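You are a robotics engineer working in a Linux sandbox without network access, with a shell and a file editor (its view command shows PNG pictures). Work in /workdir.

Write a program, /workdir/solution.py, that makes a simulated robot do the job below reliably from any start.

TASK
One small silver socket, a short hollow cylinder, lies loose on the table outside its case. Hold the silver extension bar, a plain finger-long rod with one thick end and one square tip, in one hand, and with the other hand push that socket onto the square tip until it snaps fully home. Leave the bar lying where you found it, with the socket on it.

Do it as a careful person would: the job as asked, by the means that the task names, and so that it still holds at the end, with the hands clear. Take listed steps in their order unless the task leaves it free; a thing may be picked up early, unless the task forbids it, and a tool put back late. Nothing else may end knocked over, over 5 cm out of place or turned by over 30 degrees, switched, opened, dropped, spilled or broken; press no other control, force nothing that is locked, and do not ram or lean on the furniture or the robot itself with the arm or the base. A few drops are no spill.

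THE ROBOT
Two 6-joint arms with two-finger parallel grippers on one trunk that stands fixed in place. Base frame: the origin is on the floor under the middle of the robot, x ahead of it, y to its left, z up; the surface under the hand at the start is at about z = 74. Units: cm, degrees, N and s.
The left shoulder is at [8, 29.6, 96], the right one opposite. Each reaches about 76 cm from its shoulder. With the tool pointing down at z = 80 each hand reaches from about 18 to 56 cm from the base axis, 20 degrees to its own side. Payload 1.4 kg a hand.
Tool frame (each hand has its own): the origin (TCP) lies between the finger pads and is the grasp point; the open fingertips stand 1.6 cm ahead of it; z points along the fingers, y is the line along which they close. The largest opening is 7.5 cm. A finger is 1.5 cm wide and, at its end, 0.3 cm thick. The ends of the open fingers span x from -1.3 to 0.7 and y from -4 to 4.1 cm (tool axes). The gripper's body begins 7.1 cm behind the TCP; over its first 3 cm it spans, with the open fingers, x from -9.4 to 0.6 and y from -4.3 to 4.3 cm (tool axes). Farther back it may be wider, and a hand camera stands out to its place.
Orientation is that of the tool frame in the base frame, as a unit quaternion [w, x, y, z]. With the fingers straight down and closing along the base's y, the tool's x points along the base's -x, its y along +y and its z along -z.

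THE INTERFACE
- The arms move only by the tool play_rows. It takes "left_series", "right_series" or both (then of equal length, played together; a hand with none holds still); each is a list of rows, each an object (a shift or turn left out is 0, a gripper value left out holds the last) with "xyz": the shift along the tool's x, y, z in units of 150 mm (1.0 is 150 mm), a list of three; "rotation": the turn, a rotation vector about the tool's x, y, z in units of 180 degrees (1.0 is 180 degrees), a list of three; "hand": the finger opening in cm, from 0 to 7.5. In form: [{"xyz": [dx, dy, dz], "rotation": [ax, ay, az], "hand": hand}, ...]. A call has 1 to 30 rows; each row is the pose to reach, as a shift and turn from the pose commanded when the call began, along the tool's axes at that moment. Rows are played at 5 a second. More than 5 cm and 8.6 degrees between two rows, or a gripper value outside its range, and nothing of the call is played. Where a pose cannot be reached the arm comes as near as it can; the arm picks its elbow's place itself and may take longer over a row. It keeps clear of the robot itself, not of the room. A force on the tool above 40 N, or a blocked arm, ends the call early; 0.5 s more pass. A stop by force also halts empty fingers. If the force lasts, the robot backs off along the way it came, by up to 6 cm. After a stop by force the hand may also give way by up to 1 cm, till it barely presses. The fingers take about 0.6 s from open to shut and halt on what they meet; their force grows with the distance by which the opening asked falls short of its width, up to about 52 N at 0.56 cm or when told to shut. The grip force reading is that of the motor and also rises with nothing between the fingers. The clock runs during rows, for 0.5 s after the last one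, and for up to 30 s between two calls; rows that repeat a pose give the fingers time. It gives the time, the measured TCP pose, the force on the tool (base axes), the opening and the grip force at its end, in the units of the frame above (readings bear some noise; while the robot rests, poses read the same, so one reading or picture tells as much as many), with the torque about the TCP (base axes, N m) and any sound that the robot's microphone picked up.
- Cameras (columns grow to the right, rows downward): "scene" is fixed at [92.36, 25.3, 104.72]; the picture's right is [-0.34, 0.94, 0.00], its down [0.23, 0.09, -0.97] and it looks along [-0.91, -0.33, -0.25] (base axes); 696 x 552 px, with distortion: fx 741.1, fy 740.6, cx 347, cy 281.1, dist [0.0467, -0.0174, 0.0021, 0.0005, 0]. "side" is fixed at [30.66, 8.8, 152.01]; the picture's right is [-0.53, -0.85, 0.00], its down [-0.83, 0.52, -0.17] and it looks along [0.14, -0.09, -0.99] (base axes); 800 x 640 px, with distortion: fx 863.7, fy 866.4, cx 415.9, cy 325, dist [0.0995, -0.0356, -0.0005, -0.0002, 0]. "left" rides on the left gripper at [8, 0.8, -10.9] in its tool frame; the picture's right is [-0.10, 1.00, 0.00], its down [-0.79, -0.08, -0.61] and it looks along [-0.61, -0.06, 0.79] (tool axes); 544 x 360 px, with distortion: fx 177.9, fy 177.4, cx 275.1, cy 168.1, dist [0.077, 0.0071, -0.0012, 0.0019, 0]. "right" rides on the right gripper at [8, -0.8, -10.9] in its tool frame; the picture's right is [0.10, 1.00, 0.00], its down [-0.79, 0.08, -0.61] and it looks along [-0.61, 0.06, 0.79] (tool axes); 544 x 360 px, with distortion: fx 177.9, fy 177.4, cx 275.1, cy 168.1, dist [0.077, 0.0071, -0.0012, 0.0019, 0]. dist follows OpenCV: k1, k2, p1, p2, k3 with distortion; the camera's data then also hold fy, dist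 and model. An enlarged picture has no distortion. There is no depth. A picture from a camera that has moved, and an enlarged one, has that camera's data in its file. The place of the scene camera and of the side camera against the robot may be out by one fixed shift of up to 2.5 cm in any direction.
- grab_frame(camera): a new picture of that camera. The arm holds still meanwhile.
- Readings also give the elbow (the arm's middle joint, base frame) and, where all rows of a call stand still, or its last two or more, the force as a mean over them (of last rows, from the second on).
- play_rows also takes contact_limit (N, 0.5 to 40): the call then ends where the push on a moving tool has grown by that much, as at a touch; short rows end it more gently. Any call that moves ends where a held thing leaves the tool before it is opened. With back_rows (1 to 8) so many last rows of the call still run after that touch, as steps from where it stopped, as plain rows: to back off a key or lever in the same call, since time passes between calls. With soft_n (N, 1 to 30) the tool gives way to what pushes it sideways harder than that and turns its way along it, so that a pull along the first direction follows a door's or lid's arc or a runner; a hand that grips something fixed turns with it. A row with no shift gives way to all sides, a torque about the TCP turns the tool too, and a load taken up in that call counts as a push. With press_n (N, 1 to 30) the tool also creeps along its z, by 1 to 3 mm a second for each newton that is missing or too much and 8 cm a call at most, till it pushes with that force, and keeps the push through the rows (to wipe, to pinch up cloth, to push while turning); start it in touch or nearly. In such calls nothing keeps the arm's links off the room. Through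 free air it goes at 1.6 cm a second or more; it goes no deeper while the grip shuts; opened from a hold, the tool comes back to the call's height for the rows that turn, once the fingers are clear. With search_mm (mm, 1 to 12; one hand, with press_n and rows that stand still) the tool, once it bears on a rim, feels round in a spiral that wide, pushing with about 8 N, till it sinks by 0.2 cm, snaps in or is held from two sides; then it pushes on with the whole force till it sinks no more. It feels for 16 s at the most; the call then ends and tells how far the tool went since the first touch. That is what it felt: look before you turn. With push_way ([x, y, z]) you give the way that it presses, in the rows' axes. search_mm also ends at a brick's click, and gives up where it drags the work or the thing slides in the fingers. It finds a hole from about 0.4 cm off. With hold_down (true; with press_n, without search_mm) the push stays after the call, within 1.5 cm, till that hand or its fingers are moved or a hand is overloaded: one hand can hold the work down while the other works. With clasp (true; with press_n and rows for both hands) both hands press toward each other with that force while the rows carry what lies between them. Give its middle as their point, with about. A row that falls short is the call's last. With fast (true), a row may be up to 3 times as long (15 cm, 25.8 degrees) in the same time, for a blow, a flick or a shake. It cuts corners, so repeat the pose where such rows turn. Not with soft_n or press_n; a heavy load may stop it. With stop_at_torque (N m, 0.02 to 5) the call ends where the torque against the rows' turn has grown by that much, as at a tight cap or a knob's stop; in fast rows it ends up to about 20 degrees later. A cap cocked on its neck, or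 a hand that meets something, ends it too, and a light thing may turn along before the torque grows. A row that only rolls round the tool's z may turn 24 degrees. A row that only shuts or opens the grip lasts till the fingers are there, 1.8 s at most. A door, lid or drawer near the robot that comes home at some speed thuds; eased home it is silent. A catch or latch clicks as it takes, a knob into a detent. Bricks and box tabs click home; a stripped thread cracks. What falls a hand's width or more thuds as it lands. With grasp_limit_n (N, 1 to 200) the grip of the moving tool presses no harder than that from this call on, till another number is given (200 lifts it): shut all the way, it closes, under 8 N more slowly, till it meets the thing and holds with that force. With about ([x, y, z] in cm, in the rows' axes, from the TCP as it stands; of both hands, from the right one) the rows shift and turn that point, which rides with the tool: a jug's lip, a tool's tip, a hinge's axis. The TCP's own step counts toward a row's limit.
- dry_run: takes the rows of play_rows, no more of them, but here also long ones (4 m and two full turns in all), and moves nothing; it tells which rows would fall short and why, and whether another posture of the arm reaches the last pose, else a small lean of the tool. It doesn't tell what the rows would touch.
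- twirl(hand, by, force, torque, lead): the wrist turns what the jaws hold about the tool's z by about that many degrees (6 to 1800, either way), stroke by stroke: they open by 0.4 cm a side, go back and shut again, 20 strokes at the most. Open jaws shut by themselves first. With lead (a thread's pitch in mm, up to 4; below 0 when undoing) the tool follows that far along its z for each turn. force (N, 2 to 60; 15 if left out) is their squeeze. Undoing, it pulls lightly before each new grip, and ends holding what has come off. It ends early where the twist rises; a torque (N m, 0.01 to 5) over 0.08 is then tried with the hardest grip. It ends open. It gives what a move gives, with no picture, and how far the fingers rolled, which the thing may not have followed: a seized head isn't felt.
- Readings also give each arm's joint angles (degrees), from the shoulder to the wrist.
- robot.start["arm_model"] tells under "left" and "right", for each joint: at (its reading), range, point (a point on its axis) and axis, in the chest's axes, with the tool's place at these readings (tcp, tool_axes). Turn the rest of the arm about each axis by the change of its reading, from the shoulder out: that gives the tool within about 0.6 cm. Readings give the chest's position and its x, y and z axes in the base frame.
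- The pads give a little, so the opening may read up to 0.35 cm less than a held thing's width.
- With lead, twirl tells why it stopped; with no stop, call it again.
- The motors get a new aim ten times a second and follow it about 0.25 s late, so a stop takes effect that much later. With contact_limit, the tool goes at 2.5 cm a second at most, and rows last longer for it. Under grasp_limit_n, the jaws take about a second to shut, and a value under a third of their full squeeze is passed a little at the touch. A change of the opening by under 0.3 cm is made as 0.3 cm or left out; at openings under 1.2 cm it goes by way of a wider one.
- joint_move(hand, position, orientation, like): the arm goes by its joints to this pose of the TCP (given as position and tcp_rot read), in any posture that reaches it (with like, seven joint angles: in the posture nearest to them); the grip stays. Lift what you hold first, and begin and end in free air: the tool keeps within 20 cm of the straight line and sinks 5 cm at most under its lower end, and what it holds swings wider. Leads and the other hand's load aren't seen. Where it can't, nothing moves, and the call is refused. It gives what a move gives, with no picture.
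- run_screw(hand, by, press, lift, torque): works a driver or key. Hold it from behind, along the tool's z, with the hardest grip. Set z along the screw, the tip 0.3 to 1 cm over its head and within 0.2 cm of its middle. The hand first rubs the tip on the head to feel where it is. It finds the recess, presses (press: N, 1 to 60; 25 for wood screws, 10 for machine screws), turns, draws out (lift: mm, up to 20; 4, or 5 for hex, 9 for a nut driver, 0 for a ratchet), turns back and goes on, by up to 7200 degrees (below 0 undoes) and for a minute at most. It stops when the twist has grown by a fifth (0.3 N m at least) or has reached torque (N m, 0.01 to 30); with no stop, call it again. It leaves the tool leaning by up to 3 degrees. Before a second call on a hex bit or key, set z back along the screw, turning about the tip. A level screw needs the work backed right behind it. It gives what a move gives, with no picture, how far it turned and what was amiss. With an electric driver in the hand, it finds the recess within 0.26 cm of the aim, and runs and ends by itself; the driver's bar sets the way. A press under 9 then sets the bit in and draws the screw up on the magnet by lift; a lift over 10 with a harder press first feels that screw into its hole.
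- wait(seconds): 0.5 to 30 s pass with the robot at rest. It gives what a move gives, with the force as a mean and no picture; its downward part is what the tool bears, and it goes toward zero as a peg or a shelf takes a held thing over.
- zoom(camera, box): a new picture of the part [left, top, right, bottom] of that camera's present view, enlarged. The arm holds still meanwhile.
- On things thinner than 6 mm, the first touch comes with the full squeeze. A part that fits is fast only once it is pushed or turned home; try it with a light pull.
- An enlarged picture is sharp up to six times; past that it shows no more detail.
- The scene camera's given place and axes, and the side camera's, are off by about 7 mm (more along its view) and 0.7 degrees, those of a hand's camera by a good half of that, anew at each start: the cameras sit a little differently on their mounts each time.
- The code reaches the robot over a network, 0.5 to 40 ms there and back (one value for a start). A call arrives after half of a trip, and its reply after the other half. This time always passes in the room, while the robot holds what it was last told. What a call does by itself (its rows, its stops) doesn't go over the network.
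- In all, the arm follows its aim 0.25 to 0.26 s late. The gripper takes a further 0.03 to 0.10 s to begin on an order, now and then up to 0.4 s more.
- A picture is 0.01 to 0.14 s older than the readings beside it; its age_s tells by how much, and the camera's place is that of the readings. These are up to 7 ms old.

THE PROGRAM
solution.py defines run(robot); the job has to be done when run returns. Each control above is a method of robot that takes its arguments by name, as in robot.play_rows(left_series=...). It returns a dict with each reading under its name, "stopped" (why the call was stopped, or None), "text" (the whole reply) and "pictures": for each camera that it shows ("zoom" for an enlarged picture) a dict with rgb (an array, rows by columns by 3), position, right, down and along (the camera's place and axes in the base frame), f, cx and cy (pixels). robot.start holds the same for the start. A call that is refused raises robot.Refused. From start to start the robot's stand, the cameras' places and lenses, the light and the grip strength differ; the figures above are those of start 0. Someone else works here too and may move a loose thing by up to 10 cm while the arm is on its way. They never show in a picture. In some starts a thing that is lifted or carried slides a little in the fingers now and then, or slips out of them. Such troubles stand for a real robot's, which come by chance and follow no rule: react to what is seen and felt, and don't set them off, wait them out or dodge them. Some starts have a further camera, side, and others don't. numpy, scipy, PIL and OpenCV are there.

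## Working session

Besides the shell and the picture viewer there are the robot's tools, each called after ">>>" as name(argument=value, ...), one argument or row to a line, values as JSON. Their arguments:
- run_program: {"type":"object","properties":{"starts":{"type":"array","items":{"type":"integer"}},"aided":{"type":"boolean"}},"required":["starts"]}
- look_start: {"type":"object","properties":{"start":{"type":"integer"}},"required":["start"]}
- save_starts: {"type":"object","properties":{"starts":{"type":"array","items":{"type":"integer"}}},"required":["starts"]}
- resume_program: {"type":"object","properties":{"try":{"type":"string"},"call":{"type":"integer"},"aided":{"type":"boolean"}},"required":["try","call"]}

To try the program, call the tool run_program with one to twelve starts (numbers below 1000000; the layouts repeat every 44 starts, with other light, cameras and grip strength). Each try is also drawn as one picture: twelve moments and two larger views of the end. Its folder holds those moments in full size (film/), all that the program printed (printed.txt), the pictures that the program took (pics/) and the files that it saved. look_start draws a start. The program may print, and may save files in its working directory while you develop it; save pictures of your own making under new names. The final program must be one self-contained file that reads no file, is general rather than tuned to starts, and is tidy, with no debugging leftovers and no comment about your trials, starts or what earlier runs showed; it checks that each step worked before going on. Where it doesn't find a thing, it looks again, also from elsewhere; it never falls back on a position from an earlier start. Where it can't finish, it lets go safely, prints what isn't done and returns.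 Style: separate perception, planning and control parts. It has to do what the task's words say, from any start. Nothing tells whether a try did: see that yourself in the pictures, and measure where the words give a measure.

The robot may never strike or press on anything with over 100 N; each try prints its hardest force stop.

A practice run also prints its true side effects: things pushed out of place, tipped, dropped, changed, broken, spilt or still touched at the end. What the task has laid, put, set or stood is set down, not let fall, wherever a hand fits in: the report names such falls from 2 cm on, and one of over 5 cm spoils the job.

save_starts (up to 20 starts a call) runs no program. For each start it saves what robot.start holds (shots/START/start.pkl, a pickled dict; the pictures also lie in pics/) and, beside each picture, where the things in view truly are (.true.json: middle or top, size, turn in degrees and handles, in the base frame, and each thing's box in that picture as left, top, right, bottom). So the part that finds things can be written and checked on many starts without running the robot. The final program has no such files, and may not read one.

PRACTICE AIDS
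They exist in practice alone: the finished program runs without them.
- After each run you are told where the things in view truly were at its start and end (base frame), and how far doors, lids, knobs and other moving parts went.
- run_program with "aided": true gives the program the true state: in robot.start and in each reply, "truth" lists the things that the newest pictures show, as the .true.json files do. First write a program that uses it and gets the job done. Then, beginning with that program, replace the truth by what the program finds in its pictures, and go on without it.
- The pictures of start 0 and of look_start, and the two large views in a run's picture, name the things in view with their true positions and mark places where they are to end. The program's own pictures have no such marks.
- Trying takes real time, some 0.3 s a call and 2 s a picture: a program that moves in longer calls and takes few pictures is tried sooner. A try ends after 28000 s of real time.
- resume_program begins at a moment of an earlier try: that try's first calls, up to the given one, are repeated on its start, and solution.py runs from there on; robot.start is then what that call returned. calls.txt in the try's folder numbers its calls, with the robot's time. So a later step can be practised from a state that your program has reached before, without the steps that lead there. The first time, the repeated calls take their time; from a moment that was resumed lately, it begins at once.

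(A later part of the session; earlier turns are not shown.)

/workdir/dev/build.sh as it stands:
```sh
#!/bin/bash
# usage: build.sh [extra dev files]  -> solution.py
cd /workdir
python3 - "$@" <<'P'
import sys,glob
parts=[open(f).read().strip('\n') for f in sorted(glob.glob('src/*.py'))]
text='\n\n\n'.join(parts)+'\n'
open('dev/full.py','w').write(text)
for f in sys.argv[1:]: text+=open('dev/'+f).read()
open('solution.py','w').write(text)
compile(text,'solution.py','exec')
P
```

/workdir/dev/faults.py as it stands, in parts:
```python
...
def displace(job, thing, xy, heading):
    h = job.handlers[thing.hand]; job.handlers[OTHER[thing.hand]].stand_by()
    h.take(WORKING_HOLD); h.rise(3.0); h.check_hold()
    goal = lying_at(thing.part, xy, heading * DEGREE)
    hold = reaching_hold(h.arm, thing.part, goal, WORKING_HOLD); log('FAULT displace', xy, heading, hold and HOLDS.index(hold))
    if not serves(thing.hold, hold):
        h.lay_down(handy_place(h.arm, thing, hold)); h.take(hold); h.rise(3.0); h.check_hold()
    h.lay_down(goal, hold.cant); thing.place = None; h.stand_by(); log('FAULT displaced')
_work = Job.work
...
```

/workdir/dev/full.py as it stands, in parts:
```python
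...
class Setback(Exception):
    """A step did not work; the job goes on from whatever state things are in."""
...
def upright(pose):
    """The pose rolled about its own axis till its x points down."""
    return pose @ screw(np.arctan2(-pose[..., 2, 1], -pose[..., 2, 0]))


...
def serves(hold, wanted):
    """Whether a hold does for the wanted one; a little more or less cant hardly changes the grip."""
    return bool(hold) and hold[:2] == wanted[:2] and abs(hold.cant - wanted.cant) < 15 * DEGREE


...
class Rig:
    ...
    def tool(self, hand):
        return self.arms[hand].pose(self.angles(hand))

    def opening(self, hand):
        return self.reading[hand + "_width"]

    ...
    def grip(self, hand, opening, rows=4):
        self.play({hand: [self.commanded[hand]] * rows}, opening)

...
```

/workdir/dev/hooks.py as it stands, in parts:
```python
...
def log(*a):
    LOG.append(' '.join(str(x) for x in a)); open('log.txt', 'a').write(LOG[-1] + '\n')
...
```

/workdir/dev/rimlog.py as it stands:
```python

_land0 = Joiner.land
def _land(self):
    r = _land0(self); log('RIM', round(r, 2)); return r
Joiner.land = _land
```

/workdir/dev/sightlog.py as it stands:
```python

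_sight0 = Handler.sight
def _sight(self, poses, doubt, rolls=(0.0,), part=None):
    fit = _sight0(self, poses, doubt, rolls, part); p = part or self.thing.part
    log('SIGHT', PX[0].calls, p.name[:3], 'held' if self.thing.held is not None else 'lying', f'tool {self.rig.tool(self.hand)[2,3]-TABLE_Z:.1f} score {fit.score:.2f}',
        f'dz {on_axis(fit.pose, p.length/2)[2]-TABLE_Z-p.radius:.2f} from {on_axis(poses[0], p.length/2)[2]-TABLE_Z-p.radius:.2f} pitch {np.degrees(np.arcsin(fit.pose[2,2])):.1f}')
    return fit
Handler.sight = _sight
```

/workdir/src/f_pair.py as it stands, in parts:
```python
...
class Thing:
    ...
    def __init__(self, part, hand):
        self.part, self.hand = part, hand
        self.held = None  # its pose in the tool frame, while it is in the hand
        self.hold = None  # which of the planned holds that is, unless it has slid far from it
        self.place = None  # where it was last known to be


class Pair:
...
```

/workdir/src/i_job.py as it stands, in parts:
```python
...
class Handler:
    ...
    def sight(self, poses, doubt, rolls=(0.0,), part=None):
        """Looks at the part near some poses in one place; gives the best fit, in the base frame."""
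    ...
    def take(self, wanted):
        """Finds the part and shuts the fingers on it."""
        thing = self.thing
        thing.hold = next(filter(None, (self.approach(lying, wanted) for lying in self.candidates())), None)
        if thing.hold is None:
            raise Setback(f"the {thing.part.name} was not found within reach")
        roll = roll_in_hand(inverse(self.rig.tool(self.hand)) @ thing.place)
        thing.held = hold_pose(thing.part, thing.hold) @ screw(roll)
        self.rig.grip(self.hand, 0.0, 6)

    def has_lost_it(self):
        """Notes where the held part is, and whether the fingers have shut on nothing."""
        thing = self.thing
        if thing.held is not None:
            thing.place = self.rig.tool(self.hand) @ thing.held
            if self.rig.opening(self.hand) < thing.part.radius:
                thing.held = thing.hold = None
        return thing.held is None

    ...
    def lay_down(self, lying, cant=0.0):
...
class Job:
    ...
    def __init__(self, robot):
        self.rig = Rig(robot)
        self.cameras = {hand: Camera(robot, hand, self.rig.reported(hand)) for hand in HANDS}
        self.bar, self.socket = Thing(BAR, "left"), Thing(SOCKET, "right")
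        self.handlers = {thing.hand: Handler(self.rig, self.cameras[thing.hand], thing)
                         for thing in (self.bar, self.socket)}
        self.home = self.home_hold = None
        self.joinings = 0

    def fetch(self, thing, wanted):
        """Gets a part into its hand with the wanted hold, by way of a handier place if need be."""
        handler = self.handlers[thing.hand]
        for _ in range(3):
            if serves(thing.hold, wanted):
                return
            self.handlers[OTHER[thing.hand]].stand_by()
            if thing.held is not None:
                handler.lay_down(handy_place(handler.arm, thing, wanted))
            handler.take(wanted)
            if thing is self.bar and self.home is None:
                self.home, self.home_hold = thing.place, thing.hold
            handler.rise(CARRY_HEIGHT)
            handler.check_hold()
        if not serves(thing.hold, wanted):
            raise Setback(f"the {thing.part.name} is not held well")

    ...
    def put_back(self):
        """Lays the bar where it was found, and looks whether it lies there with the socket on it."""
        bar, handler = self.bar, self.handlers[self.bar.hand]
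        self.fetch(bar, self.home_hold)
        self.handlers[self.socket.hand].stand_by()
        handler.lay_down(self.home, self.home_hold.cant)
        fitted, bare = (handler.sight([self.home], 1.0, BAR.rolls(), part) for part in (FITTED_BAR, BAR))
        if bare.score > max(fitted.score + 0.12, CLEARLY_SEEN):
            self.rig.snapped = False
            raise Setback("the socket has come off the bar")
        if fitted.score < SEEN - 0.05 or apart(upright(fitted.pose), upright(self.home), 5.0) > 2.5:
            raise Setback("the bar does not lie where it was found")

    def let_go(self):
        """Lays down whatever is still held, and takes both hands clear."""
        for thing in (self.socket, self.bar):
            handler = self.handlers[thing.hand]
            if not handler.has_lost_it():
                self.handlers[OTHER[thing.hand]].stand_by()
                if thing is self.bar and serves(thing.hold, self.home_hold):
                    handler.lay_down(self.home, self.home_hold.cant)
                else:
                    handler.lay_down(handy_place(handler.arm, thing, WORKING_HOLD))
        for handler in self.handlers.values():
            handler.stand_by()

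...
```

```bash
cd /workdir && python3 - <<'P'
def sub(path, old, new, n=1):
    s=open(path).read(); assert s.count(old)==n, (path, old, s.count(old)); open(path,'w').write(s.replace(old,new))
sub('src/f_pair.py', '''        self.place = None  # where it was last known to be
''', '''        self.place = None  # where it was last known to be
        self.home = self.home_hold = None  # where it was found, and the hold that reached it there
''')
sub('src/i_job.py', '''            raise Setback(f"the {thing.part.name} was not found within reach")
''', '''            raise Setback(f"the {thing.part.name} was not found within reach")
        if thing.home is None:
            thing.home, thing.home_hold = thing.place, thing.hold
''')
sub('src/i_job.py', '''            if thing is self.bar and self.home is None:
                self.home, self.home_hold = thing.place, thing.hold
''', '')
sub('src/i_job.py', '''        self.home = self.home_hold = None
        self.joinings''', '''        self.joinings''')
s=open('src/i_job.py').read()
s=s.replace('''        self.fetch(bar, self.home_hold)''','''        self.fetch(bar, bar.home_hold)''')
s=s.replace('''        handler.lay_down(self.home, self.home_hold.cant)
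        fitted, bare = (handler.sight([self.home], 1.0''','''        handler.lay_down(bar.home, bar.home_hold.cant)
        fitted, bare = (handler.sight([bar.home], 1.0''')
s=s.replace('upright(self.home)','upright(bar.home)')
s=s.replace('''                if thing is self.bar and serves(thing.hold, self.home_hold):
                    handler.lay_down(self.home, self.home_hold.cant)''','''                if serves(thing.hold, thing.home_hold):
                    handler.lay_down(thing.home, thing.home_hold.cant)''')
assert 'self.home' not in s
open('src/i_job.py','w').write(s)
sub('src/i_job.py', '''            thing.place = self.rig.tool(self.hand) @ thing.held
            if self.rig.opening(self.hand) < thing.part.radius:''', '''            thing.place = self.rig.tool(self.hand) @ thing.held
            if self.rig.opening(self.hand) > 2 * thing.part.radius + 0.2:  # a stop has halted the fingers
                self.rig.grip(self.hand, 0.0, 6)
            if self.rig.opening(self.hand) < thing.part.radius:''')
P
sed -n '/    def let_go/,/^def persist/p' src/i_job.py; grep -n "handy_place" src/*.py
```

```text
    def let_go(self):
        """Lays down whatever is still held, and takes both hands clear."""
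        for thing in (self.socket, self.bar):
            handler = self.handlers[thing.hand]
            if not handler.has_lost_it():
                self.handlers[OTHER[thing.hand]].stand_by()
                if serves(thing.hold, thing.home_hold):
                    handler.lay_down(thing.home, thing.home_hold.cant)
                else:
                    handler.lay_down(handy_place(handler.arm, thing, WORKING_HOLD))
        for handler in self.handlers.values():
            handler.stand_by()

    def work(self):
        self.take_stock()
        if not self.rig.snapped:
            self.join()
            self.take_stock()
        self.put_back()


def persist(steps, tries):
src/g_plan.py:111:def handy_place(arm, thing, wanted):
src/i_job.py:257:                handler.lay_down(handy_place(handler.arm, thing, wanted))
src/i_job.py:319:                    handler.lay_down(handy_place(handler.arm, thing, WORKING_HOLD))
```

```bash
cd /workdir && sed -i 's/thing.place = None; h.stand_by()/thing.place = thing.home = None; h.stand_by()/' dev/faults.py && dev/build.sh hooks.py rimlog.py sightlog.py && cat > dev/digest.sh <<'P'
#!/bin/bash
for d in /workdir/runs/$1_*; do echo "== $(basename $d) $(grep -c 'heard: snap' $d/log.txt) snap; $(tail -1 $d/log.txt) | takes $(grep -c '^take #' $d/log.txt) meets $(grep -c '^meet' $d/log.txt) weak $(awk '/^SIGHT/ && $8<0.36' $d/log.txt | wc -l) pushes $(sed -n '/^press_home/,/^take_stock/p' $d/log.txt | grep -c '  press')"; grep -E "^PRINT.*Setback" $d/log.txt | cut -c1-110; done
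P
chmod +x dev/digest.sh; dev/digest.sh 047
```

```text
== 047_start124 1 snap; end 123 189.2 cpu 38 | takes 2 meets 1 weak 0 pushes 4
== 047_start125 1 snap; end 182 266.3 cpu 72 | takes 3 meets 1 weak 2 pushes 4
PRINT #113 Setback: stopped in row 3 (left hand): the held thing left the tool
== 047_start126 1 snap; end 166 240.8 cpu 60 | takes 3 meets 1 weak 0 pushes 4
PRINT #40 Setback: stopped in row 4 (left hand): the held thing left the tool
== 047_start127 1 snap; end 133 194.1 cpu 36 | takes 2 meets 1 weak 0 pushes 4
== 047_start128 1 snap; end 124 183.5 cpu 35 | takes 2 meets 1 weak 0 pushes 4
== 047_start129 1 snap; end 143 207.2 cpu 35 | takes 2 meets 1 weak 0 pushes 4
== 047_start130 1 snap; end 192 245.8 cpu 43 | takes 2 meets 3 weak 0 pushes 4
PRINT #98 Setback: the tip did not find the hole
PRINT #125 Setback: the tip did not find the hole
== 047_start131 1 snap; end 126 189.6 cpu 37 | takes 2 meets 1 weak 0 pushes 4
== 047_start132 1 snap; end 173 248.7 cpu 54 | takes 3 meets 1 weak 0 pushes 4
PRINT #40 Setback: stopped in row 7 (left hand): the held thing left the tool
== 047_start133 1 snap; end 178 259.6 cpu 59 | takes 3 meets 1 weak 0 pushes 4
PRINT #35 Setback: stopped in row 7 (left hand): the held thing left the tool
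== 047_start134 1 snap; end 150 211.6 cpu 35 | takes 2 meets 1 weak 0 pushes 4
== 047_start135 1 snap; end 135 203.6 cpu 39 | takes 2 meets 1 weak 0 pushes 4
```

>>> run_program(
  starts=[136,137,138,139,140,141,142,143,144,145,146,147],
)

```text
start 136: the program ran to its end; ended at 202 s after 145 calls; force stops 0; side effects: none; picture: runs/048_start136/film.png
truly, at the start (base frame, cm): extension bar middle [48.0, 1.2, 74.7], turned 0.0 degrees; 10 mm socket middle [44.7, -5.0, 74.8], turned -90.0 degrees; 2.1 mm hex key middle [54.8, -19.6, 74.4], turned -170.0 degrees; 2.2 mm hex key middle [56.6, -17.0, 75.7], turned -74.0 degrees; 2 mm hex key middle [56.7, -17.2, 75.7], turned -74.0 degrees; 1.5 mm hex key middle [56.8, -17.6, 75.7], turned -74.0 degrees; 2.5 mm hex key middle [56.7, -16.5, 75.7], turned -74.0 degrees; 1.3 mm hex key middle [56.8, -17.9, 75.7], turned -74.0 degrees; 3 mm hex key middle [56.7, -15.9, 75.7], turned -74.0 degrees; 4 mm hex key middle [55.8, -19.0, 74.2], turned 8.0 degrees; wall switch toggle middle [47.3, -36.4, 75.6], turned to -26.0 degrees (shut -26.0, open 26.0); hex key holder middle [58.0, -15.3, 74.9], turned -74.0 degrees; 4.5 mm hex key middle [57.7, -16.6, 75.2], turned -74.0 degrees; 3.5 mm hex key middle [57.8, -17.8, 75.2], turned -74.0 degrees; 5 mm hex key middle [57.8, -15.9, 75.2], turned -74.0 degrees; 6 mm hex key middle [57.8, -15.0, 75.2], turned -74.0 degrees
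truly, at the end (base frame, cm): extension bar middle [47.1, 1.1, 74.8], turned -1.0 degrees; wall switch toggle middle [47.3, -36.4, 75.6], turned to -26.0 degrees (shut -26.0, open 26.0); wall switch middle [48.7, -37.1, 75.6], turned -98.0 degrees; red test probe middle [49.1, -38.8, 77.3], turned 155.0 degrees; red test lead middle [52.0, -38.7, 76.5]; black test lead middle [51.4, -38.3, 74.7]; 2.1 mm hex key middle [54.8, -19.6, 74.4], turned -170.0 degrees; multimeter dial middle [58.6, 31.0, 77.9], turned to -60.0 degrees (shut -60.0, open 60.0); spare lead with a bare end middle [55.6, -36.9, 76.7]; 4 mm hex key middle [55.8, -19.0, 74.2], turned 8.0 degrees; 1.3 mm hex key middle [56.8, -17.9, 75.7], turned -74.0 degrees; 1.5 mm hex key middle [56.8, -17.6, 75.7], turned -74.0 degrees; 2 mm hex key middle [56.7, -17.2, 75.7], turned -74.0 degrees; 2.2 mm hex key middle [56.6, -17.0, 75.7], turned -74.0 degrees; 2.5 mm hex key middle [56.7, -16.5, 75.7], turned -74.0 degrees; 3 mm hex key middle [56.7, -15.9, 75.7], turned -74.0 degrees
truly, parts that move: wall switch toggle turns from -26 (shut) to 26 (open) degrees: -26 at the start, -26 to -26 on the way, -26 at the end; multimeter dial turns from -60 (shut) to 60 (open) degrees: -60 at the start, -60 to -60 on the way, -60 at the end
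The socket is on the bar, and the bar lies where it was found.

start 137: the program ran to its end; ended at 398 s after 296 calls; force stops 0; side effects: none; picture: runs/048_start137/film.png
truly, at the start (base frame, cm): extension bar middle [53.0, 6.2, 74.7], turned 0.0 degrees; 10 mm socket middle [49.7, 0.0, 74.8], turned -90.0 degrees; 2.1 mm hex key middle [59.8, -14.6, 74.4], turned -170.0 degrees; 3 mm hex key middle [61.7, -10.9, 75.7], turned -74.0 degrees; 2.2 mm hex key middle [61.6, -12.0, 75.7], turned -74.0 degrees; 2.5 mm hex key middle [61.7, -11.5, 75.7], turned -74.0 degrees; 2 mm hex key middle [61.7, -12.2, 75.7], turned -74.0 degrees; 1.5 mm hex key middle [61.8, -12.6, 75.7], turned -74.0 degrees; 1.3 mm hex key middle [61.8, -12.9, 75.7], turned -74.0 degrees; 4 mm hex key middle [60.8, -14.0, 74.2], turned 8.0 degrees; hex key holder middle [63.0, -10.3, 74.9], turned -74.0 degrees; multimeter dial middle [63.6, 36.0, 77.9], turned to -60.0 degrees (shut -60.0, open 60.0); 4.5 mm hex key middle [62.7, -11.6, 75.2], turned -74.0 degrees; wall switch middle [53.7, -32.1, 75.6], turned -98.0 degrees; 5 mm hex key middle [62.8, -10.9, 75.2], turned -74.0 degrees; 6 mm hex key middle [62.8, -10.0, 75.2], turned -74.0 degrees
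truly, at the end (base frame, cm): extension bar middle [52.8, 5.9, 74.8], turned -1.0 degrees; wall switch toggle middle [52.3, -31.4, 75.6], turned to -26.0 degrees (shut -26.0, open 26.0); red test probe middle [54.1, -33.8, 77.3], turned 155.0 degrees; wall switch middle [53.7, -32.1, 75.6], turned -98.0 degrees; red test lead middle [57.0, -33.7, 76.5]; black test lead middle [56.4, -33.3, 74.7]; red lead plug middle [55.6, -37.2, 74.4], turned 146.0 degrees; spare lead with a bare end middle [60.6, -31.9, 76.7]; 2.1 mm hex key middle [59.8, -14.6, 74.4], turned -170.0 degrees; black lead plug middle [61.9, -31.1, 74.4], turned 80.0 degrees; 10 mm socket middle [52.8, 2.0, 74.8], turned 180.0 degrees; multimeter dial middle [63.6, 36.0, 77.9], turned to -60.0 degrees (shut -60.0, open 60.0); 4 mm hex key middle [60.8, -14.0, 74.2], turned 8.0 degrees; black test probe middle [64.6, -30.2, 74.7], turned 71.0 degrees; 1.3 mm hex key middle [61.8, -12.9, 75.7], turned -74.0 degrees; 1.5 mm hex key middle [61.8, -12.6, 75.7], turned -74.0 degrees
truly, parts that move: multimeter dial turns from -60 (shut) to 60 (open) degrees: -60 at the start, -60 to -60 on the way, -60 at the end; wall switch toggle turns from -26 (shut) to 26 (open) degrees: -26 at the start, -26 to -26 on the way, -26 at the end; socket case lid turns from 0 (shut) to 165 (open) degrees: -0 at the start, -0 to -0 on the way, -0 at the end; socket case catch turns from 0 (shut) to 25 (open) degrees: -0 at the start, -0 to -0 on the way, -0 at the end
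Setback: the tip did not find the hole
Setback: the roll of the squares is not clear
The socket is on the bar, and the bar lies where it was found.

start 138: the program ran to its end; ended at 195 s after 140 calls; force stops 0; side effects: none; picture: runs/048_start138/film.png
truly, at the start (base frame, cm): extension bar middle [53.0, -3.8, 74.7], turned 0.0 degrees; 10 mm socket middle [49.7, -10.0, 74.8], turned -90.0 degrees; 2.1 mm hex key middle [59.8, -24.6, 74.4], turned -170.0 degrees; 2 mm hex key middle [61.7, -22.2, 75.7], turned -74.0 degrees; 1.3 mm hex key middle [61.8, -22.9, 75.7], turned -74.0 degrees; 2.2 mm hex key middle [61.6, -22.0, 75.7], turned -74.0 degrees; 1.5 mm hex key middle [61.8, -22.6, 75.7], turned -74.0 degrees; 2.5 mm hex key middle [61.7, -21.5, 75.7], turned -74.0 degrees; 4 mm hex key middle [60.8, -24.0, 74.2], turned 8.0 degrees; 3 mm hex key middle [61.7, -20.9, 75.7], turned -74.0 degrees; wall switch middle [53.7, -42.1, 75.6], turned -98.0 degrees; red test probe middle [54.1, -43.8, 77.3], turned 155.0 degrees; hex key holder middle [63.0, -20.3, 74.9], turned -74.0 degrees; 3.5 mm hex key middle [62.8, -22.8, 75.2], turned -74.0 degrees; 4.5 mm hex key middle [62.7, -21.6, 75.2], turned -74.0 degrees; 5 mm hex key middle [62.8, -20.9, 75.2], turned -74.0 degrees
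truly, at the end (base frame, cm): extension bar middle [53.4, -4.0, 74.8], turned -1.0 degrees; wall switch middle [53.7, -42.1, 75.6], turned -98.0 degrees; 2.1 mm hex key middle [59.8, -24.6, 74.4], turned -170.0 degrees; red test probe middle [54.1, -43.8, 77.3], turned 155.0 degrees; 10 mm socket middle [53.4, -7.9, 74.8], turned 0.0 degrees; 4 mm hex key middle [60.8, -24.0, 74.2], turned 8.0 degrees; 1.3 mm hex key middle [61.8, -22.9, 75.7], turned -74.0 degrees; 2 mm hex key middle [61.7, -22.2, 75.7], turned -74.0 degrees; 1.5 mm hex key middle [61.8, -22.6, 75.7], turned -74.0 degrees; 2.2 mm hex key middle [61.6, -22.0, 75.7], turned -74.0 degrees; multimeter dial middle [63.6, 26.0, 77.9], turned to -60.0 degrees (shut -60.0, open 60.0); 2.5 mm hex key middle [61.7, -21.5, 75.7], turned -74.0 degrees; red test lead middle [57.0, -43.7, 76.5]; 3 mm hex key middle [61.7, -20.9, 75.7], turned -74.0 degrees; black test lead middle [56.4, -43.3, 74.7]; hex key holder middle [63.0, -20.3, 74.9], turned -74.0 degrees
truly, parts that move: multimeter dial turns from -60 (shut) to 60 (open) degrees: -60 at the start, -60 to -60 on the way, -60 at the end; wall switch toggle turns from -26 (shut) to 26 (open) degrees: -26 at the start, -26 to -26 on the way, -26 at the end; socket case lid turns from 0 (shut) to 165 (open) degrees: -0 at the start, -0 to -0 on the way, -0 at the end
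The socket is on the bar, and the bar lies where it was found.

start 139: the program ran to its end; ended at 487 s after 369 calls; force stops 0; side effects: none; picture: runs/048_start139/film.png
truly, at the start (base frame, cm): extension bar middle [53.0, 1.2, 74.7], turned 0.0 degrees; 10 mm socket middle [49.7, -5.0, 74.8], turned -90.0 degrees; 2.1 mm hex key middle [59.8, -19.6, 74.4], turned -170.0 degrees; 2.2 mm hex key middle [61.6, -17.0, 75.7], turned -74.0 degrees; 3 mm hex key middle [61.7, -15.9, 75.7], turned -74.0 degrees; 2.5 mm hex key middle [61.7, -16.5, 75.7], turned -74.0 degrees; 2 mm hex key middle [61.7, -17.2, 75.7], turned -74.0 degrees; 1.5 mm hex key middle [61.8, -17.6, 75.7], turned -74.0 degrees; 1.3 mm hex key middle [61.8, -17.9, 75.7], turned -74.0 degrees; 4 mm hex key middle [60.8, -19.0, 74.2], turned 8.0 degrees; hex key holder middle [63.0, -15.3, 74.9], turned -74.0 degrees; 4.5 mm hex key middle [62.7, -16.6, 75.2], turned -74.0 degrees; 5 mm hex key middle [62.8, -15.9, 75.2], turned -74.0 degrees; 6 mm hex key middle [62.8, -15.0, 75.2], turned -74.0 degrees; 3.5 mm hex key middle [62.8, -17.8, 75.2], turned -74.0 degrees; wall switch toggle middle [52.3, -36.4, 75.6], turned to -26.0 degrees (shut -26.0, open 26.0)
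truly, at the end (base frame, cm): extension bar middle [53.3, 1.3, 74.8], turned -90.0 degrees; wall switch toggle middle [52.3, -36.4, 75.6], turned to -26.0 degrees (shut -26.0, open 26.0); wall switch middle [53.7, -37.1, 75.6], turned -98.0 degrees; red test probe middle [54.1, -38.8, 77.3], turned 155.0 degrees; red test lead middle [57.0, -38.7, 76.5]; black test lead middle [56.4, -38.3, 74.7]; 2.1 mm hex key middle [59.8, -19.6, 74.4], turned -170.0 degrees; spare lead with a bare end middle [60.6, -36.9, 76.7]; multimeter dial middle [63.6, 31.0, 77.9], turned to -60.0 degrees (shut -60.0, open 60.0); 4 mm hex key middle [60.8, -19.0, 74.2], turned 8.0 degrees; 3 mm hex key middle [61.7, -15.9, 75.7], turned -74.0 degrees; 10 mm socket middle [53.2, -2.6, 74.8], turned 86.0 degrees; black lead plug middle [61.9, -36.1, 74.4], turned 80.0 degrees; 3.5 mm hex key middle [62.8, -17.8, 75.2], turned -74.0 degrees; multimeter middle [65.0, 31.0, 75.7], turned -90.0 degrees; hex key holder middle [63.0, -15.3, 74.9], turned -74.0 degrees
truly, parts that move: wall switch toggle turns from -26 (shut) to 26 (open) degrees: -26 at the start, -26 to -26 on the way, -26 at the end; multimeter dial turns from -60 (shut) to 60 (open) degrees: -60 at the start, -60 to -60 on the way, -60 at the end; socket case lid turns from 0 (shut) to 165 (open) degrees: -0 at the start, -0 to -0 on the way, -0 at the end
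Setback: the tip did not find the hole
Setback: the tip did not find the hole
Setback: the tip did not find the hole
Setback: stopped in row 6 (left hand): the held thing left the tool
The socket is on the bar, and the bar lies where it was found.

start 140: the program ran to its end; ended at 182 s after 130 calls; force stops 0; side effects: none; picture: runs/048_start140/film.png
truly, at the start (base frame, cm): extension bar middle [48.0, 1.2, 74.7], turned 0.0 degrees; 10 mm socket middle [44.7, -5.0, 74.8], turned -90.0 degrees; 2.1 mm hex key middle [54.8, -19.6, 74.4], turned -170.0 degrees; 2.2 mm hex key middle [56.6, -17.0, 75.7], turned -74.0 degrees; 2 mm hex key middle [56.7, -17.2, 75.7], turned -74.0 degrees; 1.5 mm hex key middle [56.8, -17.6, 75.7], turned -74.0 degrees; 1.3 mm hex key middle [56.8, -17.9, 75.7], turned -74.0 degrees; 2.5 mm hex key middle [56.7, -16.5, 75.7], turned -74.0 degrees; 3 mm hex key middle [56.7, -15.9, 75.7], turned -74.0 degrees; 4 mm hex key middle [55.8, -19.0, 74.2], turned 8.0 degrees; hex key holder middle [58.0, -15.3, 74.9], turned -74.0 degrees; 4.5 mm hex key middle [57.7, -16.6, 75.2], turned -74.0 degrees; 3.5 mm hex key middle [57.8, -17.8, 75.2], turned -74.0 degrees; 5 mm hex key middle [57.8, -15.9, 75.2], turned -74.0 degrees; 6 mm hex key middle [57.8, -15.0, 75.2], turned -74.0 degrees; wall switch middle [48.7, -37.1, 75.6], turned -98.0 degrees
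truly, at the end (base frame, cm): extension bar middle [47.8, 0.9, 74.8], turned -1.0 degrees; wall switch toggle middle [47.3, -36.4, 75.6], turned to -26.0 degrees (shut -26.0, open 26.0); wall switch middle [48.7, -37.1, 75.6], turned -98.0 degrees; red test probe middle [49.1, -38.8, 77.3], turned 155.0 degrees; red test lead middle [52.0, -38.7, 76.5]; black test lead middle [51.4, -38.3, 74.7]; 2.1 mm hex key middle [54.8, -19.6, 74.4], turned -170.0 degrees; spare lead with a bare end middle [55.6, -36.9, 76.7]; 4 mm hex key middle [55.8, -19.0, 74.2], turned 8.0 degrees; red lead plug middle [50.6, -42.2, 74.4], turned 146.0 degrees; multimeter dial middle [58.6, 31.0, 77.9], turned to -60.0 degrees (shut -60.0, open 60.0); 1.3 mm hex key middle [56.8, -17.9, 75.7], turned -74.0 degrees; 1.5 mm hex key middle [56.8, -17.6, 75.7], turned -74.0 degrees; 2 mm hex key middle [56.7, -17.2, 75.7], turned -74.0 degrees; 2.2 mm hex key middle [56.6, -17.0, 75.7], turned -74.0 degrees; 2.5 mm hex key middle [56.7, -16.5, 75.7], turned -74.0 degrees
truly, parts that move: wall switch toggle turns from -26 (shut) to 26 (open) degrees: -26 at the start, -26 to -26 on the way, -26 at the end; multimeter dial turns from -60 (shut) to 60 (open) degrees: -60 at the start, -60 to -60 on the way, -60 at the end
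The socket is on the bar, and the bar lies where it was found.

start 141: the program ran to its end; ended at 195 s after 142 calls; force stops 0; side effects: none; picture: runs/048_start141/film.png
truly, at the start (base frame, cm): extension bar middle [53.0, 6.2, 74.7], turned 0.0 degrees; 10 mm socket middle [49.7, 0.0, 74.8], turned -90.0 degrees; 2.1 mm hex key middle [59.8, -14.6, 74.4], turned -170.0 degrees; 2.2 mm hex key middle [61.6, -12.0, 75.7], turned -74.0 degrees; 3 mm hex key middle [61.7, -10.9, 75.7], turned -74.0 degrees; 2.5 mm hex key middle [61.7, -11.5, 75.7], turned -74.0 degrees; 2 mm hex key middle [61.7, -12.2, 75.7], turned -74.0 degrees; 1.5 mm hex key middle [61.8, -12.6, 75.7], turned -74.0 degrees; 1.3 mm hex key middle [61.8, -12.9, 75.7], turned -74.0 degrees; 4 mm hex key middle [60.8, -14.0, 74.2], turned 8.0 degrees; hex key holder middle [63.0, -10.3, 74.9], turned -74.0 degrees; 4.5 mm hex key middle [62.7, -11.6, 75.2], turned -74.0 degrees; 5 mm hex key middle [62.8, -10.9, 75.2], turned -74.0 degrees; 3.5 mm hex key middle [62.8, -12.8, 75.2], turned -74.0 degrees; 6 mm hex key middle [62.8, -10.0, 75.2], turned -74.0 degrees; wall switch middle [53.7, -32.1, 75.6], turned -98.0 degrees
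truly, at the end (base frame, cm): extension bar middle [53.6, 6.4, 74.8], turned 0.0 degrees; wall switch toggle middle [52.3, -31.4, 75.6], turned to -26.0 degrees (shut -26.0, open 26.0); red test probe middle [54.1, -33.8, 77.3], turned 155.0 degrees; wall switch middle [53.7, -32.1, 75.6], turned -98.0 degrees; red test lead middle [57.0, -33.7, 76.5]; black test lead middle [56.4, -33.3, 74.7]; red lead plug middle [55.6, -37.2, 74.4], turned 146.0 degrees; spare lead with a bare end middle [60.6, -31.9, 76.7]; 2.1 mm hex key middle [59.8, -14.6, 74.4], turned -170.0 degrees; black lead plug middle [61.9, -31.1, 74.4], turned 80.0 degrees; multimeter dial middle [63.6, 36.0, 77.9], turned to -60.0 degrees (shut -60.0, open 60.0); 10 mm socket middle [53.6, 2.5, 74.8], turned 0.0 degrees; 4 mm hex key middle [60.8, -14.0, 74.2], turned 8.0 degrees; black test probe middle [64.6, -30.2, 74.7], turned 71.0 degrees; 1.3 mm hex key middle [61.8, -12.9, 75.7], turned -74.0 degrees; 1.5 mm hex key middle [61.8, -12.6, 75.7], turned -74.0 degrees
truly, parts that move: wall switch toggle turns from -26 (shut) to 26 (open) degrees: -26 at the start, -26 to -26 on the way, -26 at the end; multimeter dial turns from -60 (shut) to 60 (open) degrees: -60 at the start, -60 to -60 on the way, -60 at the end; socket case lid turns from 0 (shut) to 165 (open) degrees: -0 at the start, -0 to -0 on the way, -0 at the end
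The socket is on the bar, and the bar lies where it was found.

start 142: the program ran to its end; ended at 195 s after 140 calls; force stops 0; side effects: none; picture: runs/048_start142/film.png
truly, at the start (base frame, cm): extension bar middle [53.0, -3.8, 74.7], turned 0.0 degrees; 10 mm socket middle [49.7, -10.0, 74.8], turned -90.0 degrees; 2.1 mm hex key middle [59.8, -24.6, 74.4], turned -170.0 degrees; 3 mm hex key middle [61.7, -20.9, 75.7], turned -74.0 degrees; 2.5 mm hex key middle [61.7, -21.5, 75.7], turned -74.0 degrees; 2.2 mm hex key middle [61.6, -22.0, 75.7], turned -74.0 degrees; 2 mm hex key middle [61.7, -22.2, 75.7], turned -74.0 degrees; 1.5 mm hex key middle [61.8, -22.6, 75.7], turned -74.0 degrees; 1.3 mm hex key middle [61.8, -22.9, 75.7], turned -74.0 degrees; multimeter dial middle [63.6, 26.0, 77.9], turned to -60.0 degrees (shut -60.0, open 60.0); hex key holder middle [63.0, -20.3, 74.9], turned -74.0 degrees; 4 mm hex key middle [60.8, -24.0, 74.2], turned 8.0 degrees; 6 mm hex key middle [62.8, -20.0, 75.2], turned -74.0 degrees; 5 mm hex key middle [62.8, -20.9, 75.2], turned -74.0 degrees; 4.5 mm hex key middle [62.7, -21.6, 75.2], turned -74.0 degrees; 3.5 mm hex key middle [62.8, -22.8, 75.2], turned -74.0 degrees
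truly, at the end (base frame, cm): extension bar middle [53.6, -3.9, 74.8], turned 0.0 degrees; wall switch middle [53.7, -42.1, 75.6], turned -98.0 degrees; 2.1 mm hex key middle [59.8, -24.6, 74.4], turned -170.0 degrees; red test probe middle [54.1, -43.8, 77.3], turned 155.0 degrees; 10 mm socket middle [53.6, -7.8, 74.8], turned 1.0 degrees; multimeter dial middle [63.6, 26.0, 77.9], turned to -60.0 degrees (shut -60.0, open 60.0); 4 mm hex key middle [60.8, -24.0, 74.2], turned 8.0 degrees; 1.3 mm hex key middle [61.8, -22.9, 75.7], turned -74.0 degrees; 2 mm hex key middle [61.7, -22.2, 75.7], turned -74.0 degrees; 1.5 mm hex key middle [61.8, -22.6, 75.7], turned -74.0 degrees; 2.2 mm hex key middle [61.6, -22.0, 75.7], turned -74.0 degrees; 2.5 mm hex key middle [61.7, -21.5, 75.7], turned -74.0 degrees; red test lead middle [57.0, -43.7, 76.5]; 3 mm hex key middle [61.7, -20.9, 75.7], turned -74.0 degrees; black test lead middle [56.4, -43.3, 74.7]; hex key holder middle [63.0, -20.3, 74.9], turned -74.0 degrees
truly, parts that move: multimeter dial turns from -60 (shut) to 60 (open) degrees: -60 at the start, -60 to -60 on the way, -60 at the end; wall switch toggle turns from -26 (shut) to 26 (open) degrees: -26 at the start, -26 to -26 on the way, -26 at the end; socket case lid turns from 0 (shut) to 165 (open) degrees: -0 at the start, -0 to -0 on the way, -0 at the end
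The socket is on the bar, and the bar lies where it was found.

start 143: the program ran to its end; ended at 182 s after 134 calls; force stops 0; side effects: none; picture: runs/048_start143/film.png
truly, at the start (base frame, cm): extension bar middle [53.0, 1.3, 74.7], turned 0.0 degrees; 10 mm socket middle [49.7, -5.0, 74.8], turned -90.0 degrees; multimeter dial middle [63.6, 31.0, 77.9], turned to -60.0 degrees (shut -60.0, open 60.0); multimeter middle [65.0, 31.0, 75.7], turned -90.0 degrees; 2.1 mm hex key middle [59.8, -19.6, 74.4], turned -170.0 degrees; 3 mm hex key middle [61.7, -15.9, 75.7], turned -74.0 degrees; 2.5 mm hex key middle [61.7, -16.5, 75.7], turned -74.0 degrees; 2.2 mm hex key middle [61.7, -16.9, 75.7], turned -74.0 degrees; 2 mm hex key middle [61.7, -17.2, 75.7], turned -74.0 degrees; 1.5 mm hex key middle [61.8, -17.6, 75.7], turned -74.0 degrees; 1.3 mm hex key middle [61.8, -17.9, 75.7], turned -74.0 degrees; 4 mm hex key middle [60.8, -19.0, 74.2], turned 8.0 degrees; hex key holder middle [63.0, -15.3, 74.9], turned -74.0 degrees; 6 mm hex key middle [62.8, -15.0, 75.2], turned -74.0 degrees; 4.5 mm hex key middle [62.7, -16.6, 75.2], turned -74.0 degrees; 5 mm hex key middle [62.8, -15.9, 75.2], turned -74.0 degrees
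truly, at the end (base frame, cm): extension bar middle [53.1, 1.1, 74.8], turned -1.0 degrees; wall switch toggle middle [52.3, -36.4, 75.6], turned to -26.0 degrees (shut -26.0, open 26.0); wall switch middle [53.7, -37.1, 75.6], turned -98.0 degrees; red test probe middle [54.1, -38.7, 77.3], turned 155.0 degrees; red test lead middle [57.0, -38.6, 76.5]; black test lead middle [56.4, -38.3, 74.7]; 2.1 mm hex key middle [59.8, -19.6, 74.4], turned -170.0 degrees; spare lead with a bare end middle [60.6, -36.9, 76.7]; multimeter dial middle [63.6, 31.0, 77.9], turned to -60.0 degrees (shut -60.0, open 60.0); 4 mm hex key middle [60.8, -19.0, 74.2], turned 8.0 degrees; 1.3 mm hex key middle [61.8, -17.9, 75.7], turned -74.0 degrees; 1.5 mm hex key middle [61.8, -17.6, 75.7], turned -74.0 degrees; 2 mm hex key middle [61.7, -17.2, 75.7], turned -74.0 degrees; 2.2 mm hex key middle [61.7, -16.9, 75.7], turned -74.0 degrees; 2.5 mm hex key middle [61.7, -16.5, 75.7], turned -74.0 degrees; 3 mm hex key middle [61.7, -15.9, 75.7], turned -74.0 degrees
truly, parts that move: multimeter dial turns from -60 (shut) to 60 (open) degrees: -60 at the start, -60 to -60 on the way, -60 at the end; wall switch toggle turns from -26 (shut) to 26 (open) degrees: -26 at the start, -26 to -26 on the way, -26 at the end; socket case lid turns from 0 (shut) to 165 (open) degrees: -0 at the start, -0 to -0 on the way, -0 at the end
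The socket is on the bar, and the bar lies where it was found.

start 144: the program ran to its end; ended at 173 s after 124 calls; force stops 0; side effects: none; picture: runs/048_start144/film.png
truly, at the start (base frame, cm): extension bar middle [48.0, 1.2, 74.7], turned 0.0 degrees; 10 mm socket middle [44.7, -5.0, 74.8], turned -90.0 degrees; 2.1 mm hex key middle [54.8, -19.6, 74.4], turned -170.0 degrees; 2.2 mm hex key middle [56.6, -17.0, 75.7], turned -74.0 degrees; 3 mm hex key middle [56.7, -15.9, 75.7], turned -74.0 degrees; 2.5 mm hex key middle [56.7, -16.5, 75.7], turned -74.0 degrees; 2 mm hex key middle [56.7, -17.2, 75.7], turned -74.0 degrees; 1.5 mm hex key middle [56.8, -17.6, 75.7], turned -74.0 degrees; 1.3 mm hex key middle [56.8, -17.9, 75.7], turned -74.0 degrees; 4 mm hex key middle [55.8, -19.0, 74.2], turned 8.0 degrees; hex key holder middle [58.0, -15.3, 74.9], turned -74.0 degrees; 4.5 mm hex key middle [57.7, -16.6, 75.2], turned -74.0 degrees; 5 mm hex key middle [57.8, -15.9, 75.2], turned -74.0 degrees; 3.5 mm hex key middle [57.8, -17.8, 75.2], turned -74.0 degrees; 6 mm hex key middle [57.8, -15.0, 75.2], turned -74.0 degrees; wall switch middle [48.7, -37.1, 75.6], turned -98.0 degrees
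truly, at the end (base frame, cm): extension bar middle [48.5, 1.2, 74.8], turned 0.0 degrees; wall switch toggle middle [47.3, -36.4, 75.6], turned to -26.0 degrees (shut -26.0, open 26.0); wall switch middle [48.7, -37.1, 75.6], turned -98.0 degrees; red test probe middle [49.1, -38.8, 77.3], turned 155.0 degrees; red test lead middle [52.0, -38.7, 76.5]; black test lead middle [51.4, -38.3, 74.7]; 2.1 mm hex key middle [54.8, -19.6, 74.4], turned -170.0 degrees; multimeter dial middle [58.6, 31.0, 77.9], turned to -60.0 degrees (shut -60.0, open 60.0); spare lead with a bare end middle [55.6, -36.9, 76.7]; 4 mm hex key middle [55.8, -19.0, 74.2], turned 8.0 degrees; red lead plug middle [50.6, -42.2, 74.4], turned 146.0 degrees; 1.3 mm hex key middle [56.8, -17.9, 75.7], turned -74.0 degrees; 1.5 mm hex key middle [56.8, -17.6, 75.7], turned -74.0 degrees; 2 mm hex key middle [56.7, -17.2, 75.7], turned -74.0 degrees; 2.2 mm hex key middle [56.6, -17.0, 75.7], turned -74.0 degrees; 2.5 mm hex key middle [56.7, -16.5, 75.7], turned -74.0 degrees
truly, parts that move: wall switch toggle turns from -26 (shut) to 26 (open) degrees: -26 at the start, -26 to -26 on the way, -26 at the end; multimeter dial turns from -60 (shut) to 60 (open) degrees: -60 at the start, -60 to -60 on the way, -60 at the end
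The socket is on the bar, and the bar lies where it was found.

start 145: the program ran to its end; ended at 194 s after 141 calls; force stops 0; side effects: none; picture: runs/048_start145/film.png
truly, at the start (base frame, cm): extension bar middle [53.0, 6.2, 74.7], turned 0.0 degrees; 10 mm socket middle [49.7, 0.0, 74.8], turned -90.0 degrees; 2.1 mm hex key middle [59.8, -14.6, 74.4], turned -170.0 degrees; wall switch toggle middle [52.3, -31.4, 75.6], turned to -26.0 degrees (shut -26.0, open 26.0); 2.2 mm hex key middle [61.6, -12.0, 75.7], turned -74.0 degrees; 2 mm hex key middle [61.7, -12.2, 75.7], turned -74.0 degrees; 2.5 mm hex key middle [61.7, -11.5, 75.7], turned -74.0 degrees; 3 mm hex key middle [61.7, -10.9, 75.7], turned -74.0 degrees; 1.5 mm hex key middle [61.8, -12.6, 75.7], turned -74.0 degrees; 1.3 mm hex key middle [61.8, -12.9, 75.7], turned -74.0 degrees; 4 mm hex key middle [60.8, -14.0, 74.2], turned 8.0 degrees; multimeter dial middle [63.6, 36.0, 77.9], turned to -60.0 degrees (shut -60.0, open 60.0); wall switch middle [53.7, -32.1, 75.6], turned -98.0 degrees; hex key holder middle [63.0, -10.3, 74.9], turned -74.0 degrees; red test probe middle [54.1, -33.8, 77.3], turned 155.0 degrees; 4.5 mm hex key middle [62.7, -11.6, 75.2], turned -74.0 degrees
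truly, at the end (base frame, cm): extension bar middle [53.3, 6.1, 74.8], turned -1.0 degrees; wall switch toggle middle [52.3, -31.4, 75.6], turned to -26.0 degrees (shut -26.0, open 26.0); red test probe middle [54.1, -33.8, 77.3], turned 155.0 degrees; wall switch middle [53.7, -32.1, 75.6], turned -98.0 degrees; red test lead middle [57.0, -33.7, 76.5]; black test lead middle [56.4, -33.3, 74.7]; red lead plug middle [55.6, -37.2, 74.4], turned 146.0 degrees; spare lead with a bare end middle [60.6, -31.9, 76.7]; 2.1 mm hex key middle [59.8, -14.6, 74.4], turned -170.0 degrees; black lead plug middle [61.9, -31.1, 74.4], turned 80.0 degrees; multimeter dial middle [63.6, 36.0, 77.9], turned to -60.0 degrees (shut -60.0, open 60.0); 4 mm hex key middle [60.8, -14.0, 74.2], turned 8.0 degrees; 10 mm socket middle [53.3, 2.2, 74.8], turned -22.0 degrees; black test probe middle [64.6, -30.2, 74.7], turned 71.0 degrees; 1.3 mm hex key middle [61.8, -12.9, 75.7], turned -74.0 degrees; 1.5 mm hex key middle [61.8, -12.6, 75.7], turned -74.0 degrees
truly, parts that move: wall switch toggle turns from -26 (shut) to 26 (open) degrees: -26 at the start, -26 to -26 on the way, -26 at the end; multimeter dial turns from -60 (shut) to 60 (open) degrees: -60 at the start, -60 to -60 on the way, -60 at the end; socket case lid turns from 0 (shut) to 165 (open) degrees: -0 at the start, -0 to -0 on the way, -0 at the end
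The socket is on the bar, and the bar lies where it was found.

start 146: the program ran to its end; ended at 172 s after 122 calls; force stops 0; side effects: none; picture: runs/048_start146/film.png
truly, at the start (base frame, cm): extension bar middle [53.0, -3.8, 74.7], turned 0.0 degrees; 10 mm socket middle [49.7, -10.0, 74.8], turned -90.0 degrees; 3 mm hex key middle [61.7, -20.9, 75.7], turned -74.0 degrees; hex key holder middle [63.0, -20.3, 74.9], turned -74.0 degrees; 4 mm hex key middle [60.8, -24.0, 74.2], turned 8.0 degrees; 6 mm hex key middle [62.8, -20.0, 75.2], turned -74.0 degrees; 5 mm hex key middle [62.8, -20.9, 75.2], turned -74.0 degrees; 4.5 mm hex key middle [62.7, -21.6, 75.2], turned -74.0 degrees; wall switch toggle middle [52.3, -41.4, 75.6], turned to -26.0 degrees (shut -26.0, open 26.0); wall switch middle [53.7, -42.1, 75.6], turned -98.0 degrees; red test probe middle [54.1, -43.8, 77.3], turned 155.0 degrees; red test lead middle [57.0, -43.7, 76.5]; black test lead middle [56.4, -43.3, 74.7]; spare lead with a bare end middle [60.6, -41.9, 76.7]; multimeter dial middle [63.6, 26.0, 77.9], turned to -60.0 degrees (shut -60.0, open 60.0); socket case lid middle [74.1, -19.9, 76.2], turned to -0.0 degrees (shut 0.0, open 165.0)
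truly, at the end (base frame, cm): extension bar middle [53.6, -4.2, 74.8], turned -1.0 degrees; wall switch middle [53.7, -42.1, 75.6], turned -98.0 degrees; 2.1 mm hex key middle [59.8, -24.6, 74.4], turned -170.0 degrees; red test probe middle [54.1, -43.8, 77.3], turned 155.0 degrees; 10 mm socket middle [53.6, -8.1, 74.8], turned 0.0 degrees; 4 mm hex key middle [60.8, -24.0, 74.2], turned 8.0 degrees; multimeter dial middle [63.6, 26.0, 77.9], turned to -60.0 degrees (shut -60.0, open 60.0); 2 mm hex key middle [61.7, -22.2, 75.7], turned -74.0 degrees; 2.2 mm hex key middle [61.6, -22.0, 75.7], turned -74.0 degrees; 2.5 mm hex key middle [61.7, -21.5, 75.7], turned -74.0 degrees; red test lead middle [57.0, -43.7, 76.5]; 3 mm hex key middle [61.7, -20.9, 75.7], turned -74.0 degrees; black test lead middle [56.4, -43.3, 74.7]; hex key holder middle [63.0, -20.3, 74.9], turned -74.0 degrees; 3.5 mm hex key middle [62.8, -22.8, 75.2], turned -74.0 degrees; 4.5 mm hex key middle [62.7, -21.6, 75.2], turned -74.0 degrees
truly, parts that move: wall switch toggle turns from -26 (shut) to 26 (open) degrees: -26 at the start, -26 to -26 on the way, -26 at the end; multimeter dial turns from -60 (shut) to 60 (open) degrees: -60 at the start, -60 to -60 on the way, -60 at the end; socket case lid turns from 0 (shut) to 165 (open) degrees: -0 at the start, -0 to -0 on the way, -0 at the end
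The socket is on the bar, and the bar lies where it was found.

start 147: the program ran to its end; ended at 201 s after 150 calls; force stops 0; side effects: none; picture: runs/048_start147/film.png
truly, at the start (base frame, cm): extension bar middle [53.0, 1.2, 74.7], turned 0.0 degrees; 10 mm socket middle [49.7, -5.0, 74.8], turned -90.0 degrees; multimeter middle [65.0, 31.0, 75.7], turned -90.0 degrees; 3 mm hex key middle [61.7, -15.9, 75.7], turned -74.0 degrees; 6 mm hex key middle [62.8, -15.0, 75.2], turned -74.0 degrees; 2.5 mm hex key middle [61.7, -16.5, 75.7], turned -74.0 degrees; 2.2 mm hex key middle [61.6, -17.0, 75.7], turned -74.0 degrees; 5 mm hex key middle [62.8, -15.9, 75.2], turned -74.0 degrees; 2 mm hex key middle [61.7, -17.2, 75.7], turned -74.0 degrees; hex key holder middle [63.0, -15.3, 74.9], turned -74.0 degrees; 4.5 mm hex key middle [62.7, -16.6, 75.2], turned -74.0 degrees; 1.5 mm hex key middle [61.8, -17.6, 75.7], turned -74.0 degrees; 1.3 mm hex key middle [61.8, -17.9, 75.7], turned -74.0 degrees; 2.1 mm hex key middle [59.8, -19.6, 74.4], turned -170.0 degrees; 3.5 mm hex key middle [62.8, -17.8, 75.2], turned -74.0 degrees; nine-volt battery middle [65.0, 45.0, 76.4], turned -76.0 degrees
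truly, at the end (base frame, cm): extension bar middle [53.7, 0.7, 74.8], turned -1.0 degrees; wall switch toggle middle [52.3, -36.4, 75.6], turned to -26.0 degrees (shut -26.0, open 26.0); wall switch middle [53.7, -37.1, 75.6], turned -98.0 degrees; red test probe middle [54.1, -38.8, 77.3], turned 155.0 degrees; red test lead middle [57.0, -38.7, 76.5]; black test lead middle [56.4, -38.3, 74.7]; 2.1 mm hex key middle [59.8, -19.6, 74.4], turned -170.0 degrees; red lead plug middle [55.6, -42.2, 74.4], turned 146.0 degrees; spare lead with a bare end middle [60.6, -36.9, 76.7]; multimeter dial middle [63.6, 31.0, 77.9], turned to -60.0 degrees (shut -60.0, open 60.0); 4 mm hex key middle [60.8, -19.0, 74.2], turned 8.0 degrees; 1.3 mm hex key middle [61.8, -17.9, 75.7], turned -74.0 degrees; 1.5 mm hex key middle [61.8, -17.6, 75.7], turned -74.0 degrees; 2 mm hex key middle [61.7, -17.2, 75.7], turned -74.0 degrees; 2.2 mm hex key middle [61.6, -17.0, 75.7], turned -74.0 degrees; 2.5 mm hex key middle [61.7, -16.5, 75.7], turned -74.0 degrees
truly, parts that move: wall switch toggle turns from -26 (shut) to 26 (open) degrees: -26 at the start, -26 to -26 on the way, -26 at the end; multimeter dial turns from -60 (shut) to 60 (open) degrees: -60 at the start, -60 to -60 on the way, -60 at the end; socket case lid turns from 0 (shut) to 165 (open) degrees: -0 at the start, -0 to -0 on the way, -0 at the end
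The socket is on the bar, and the bar lies where it was found.
```

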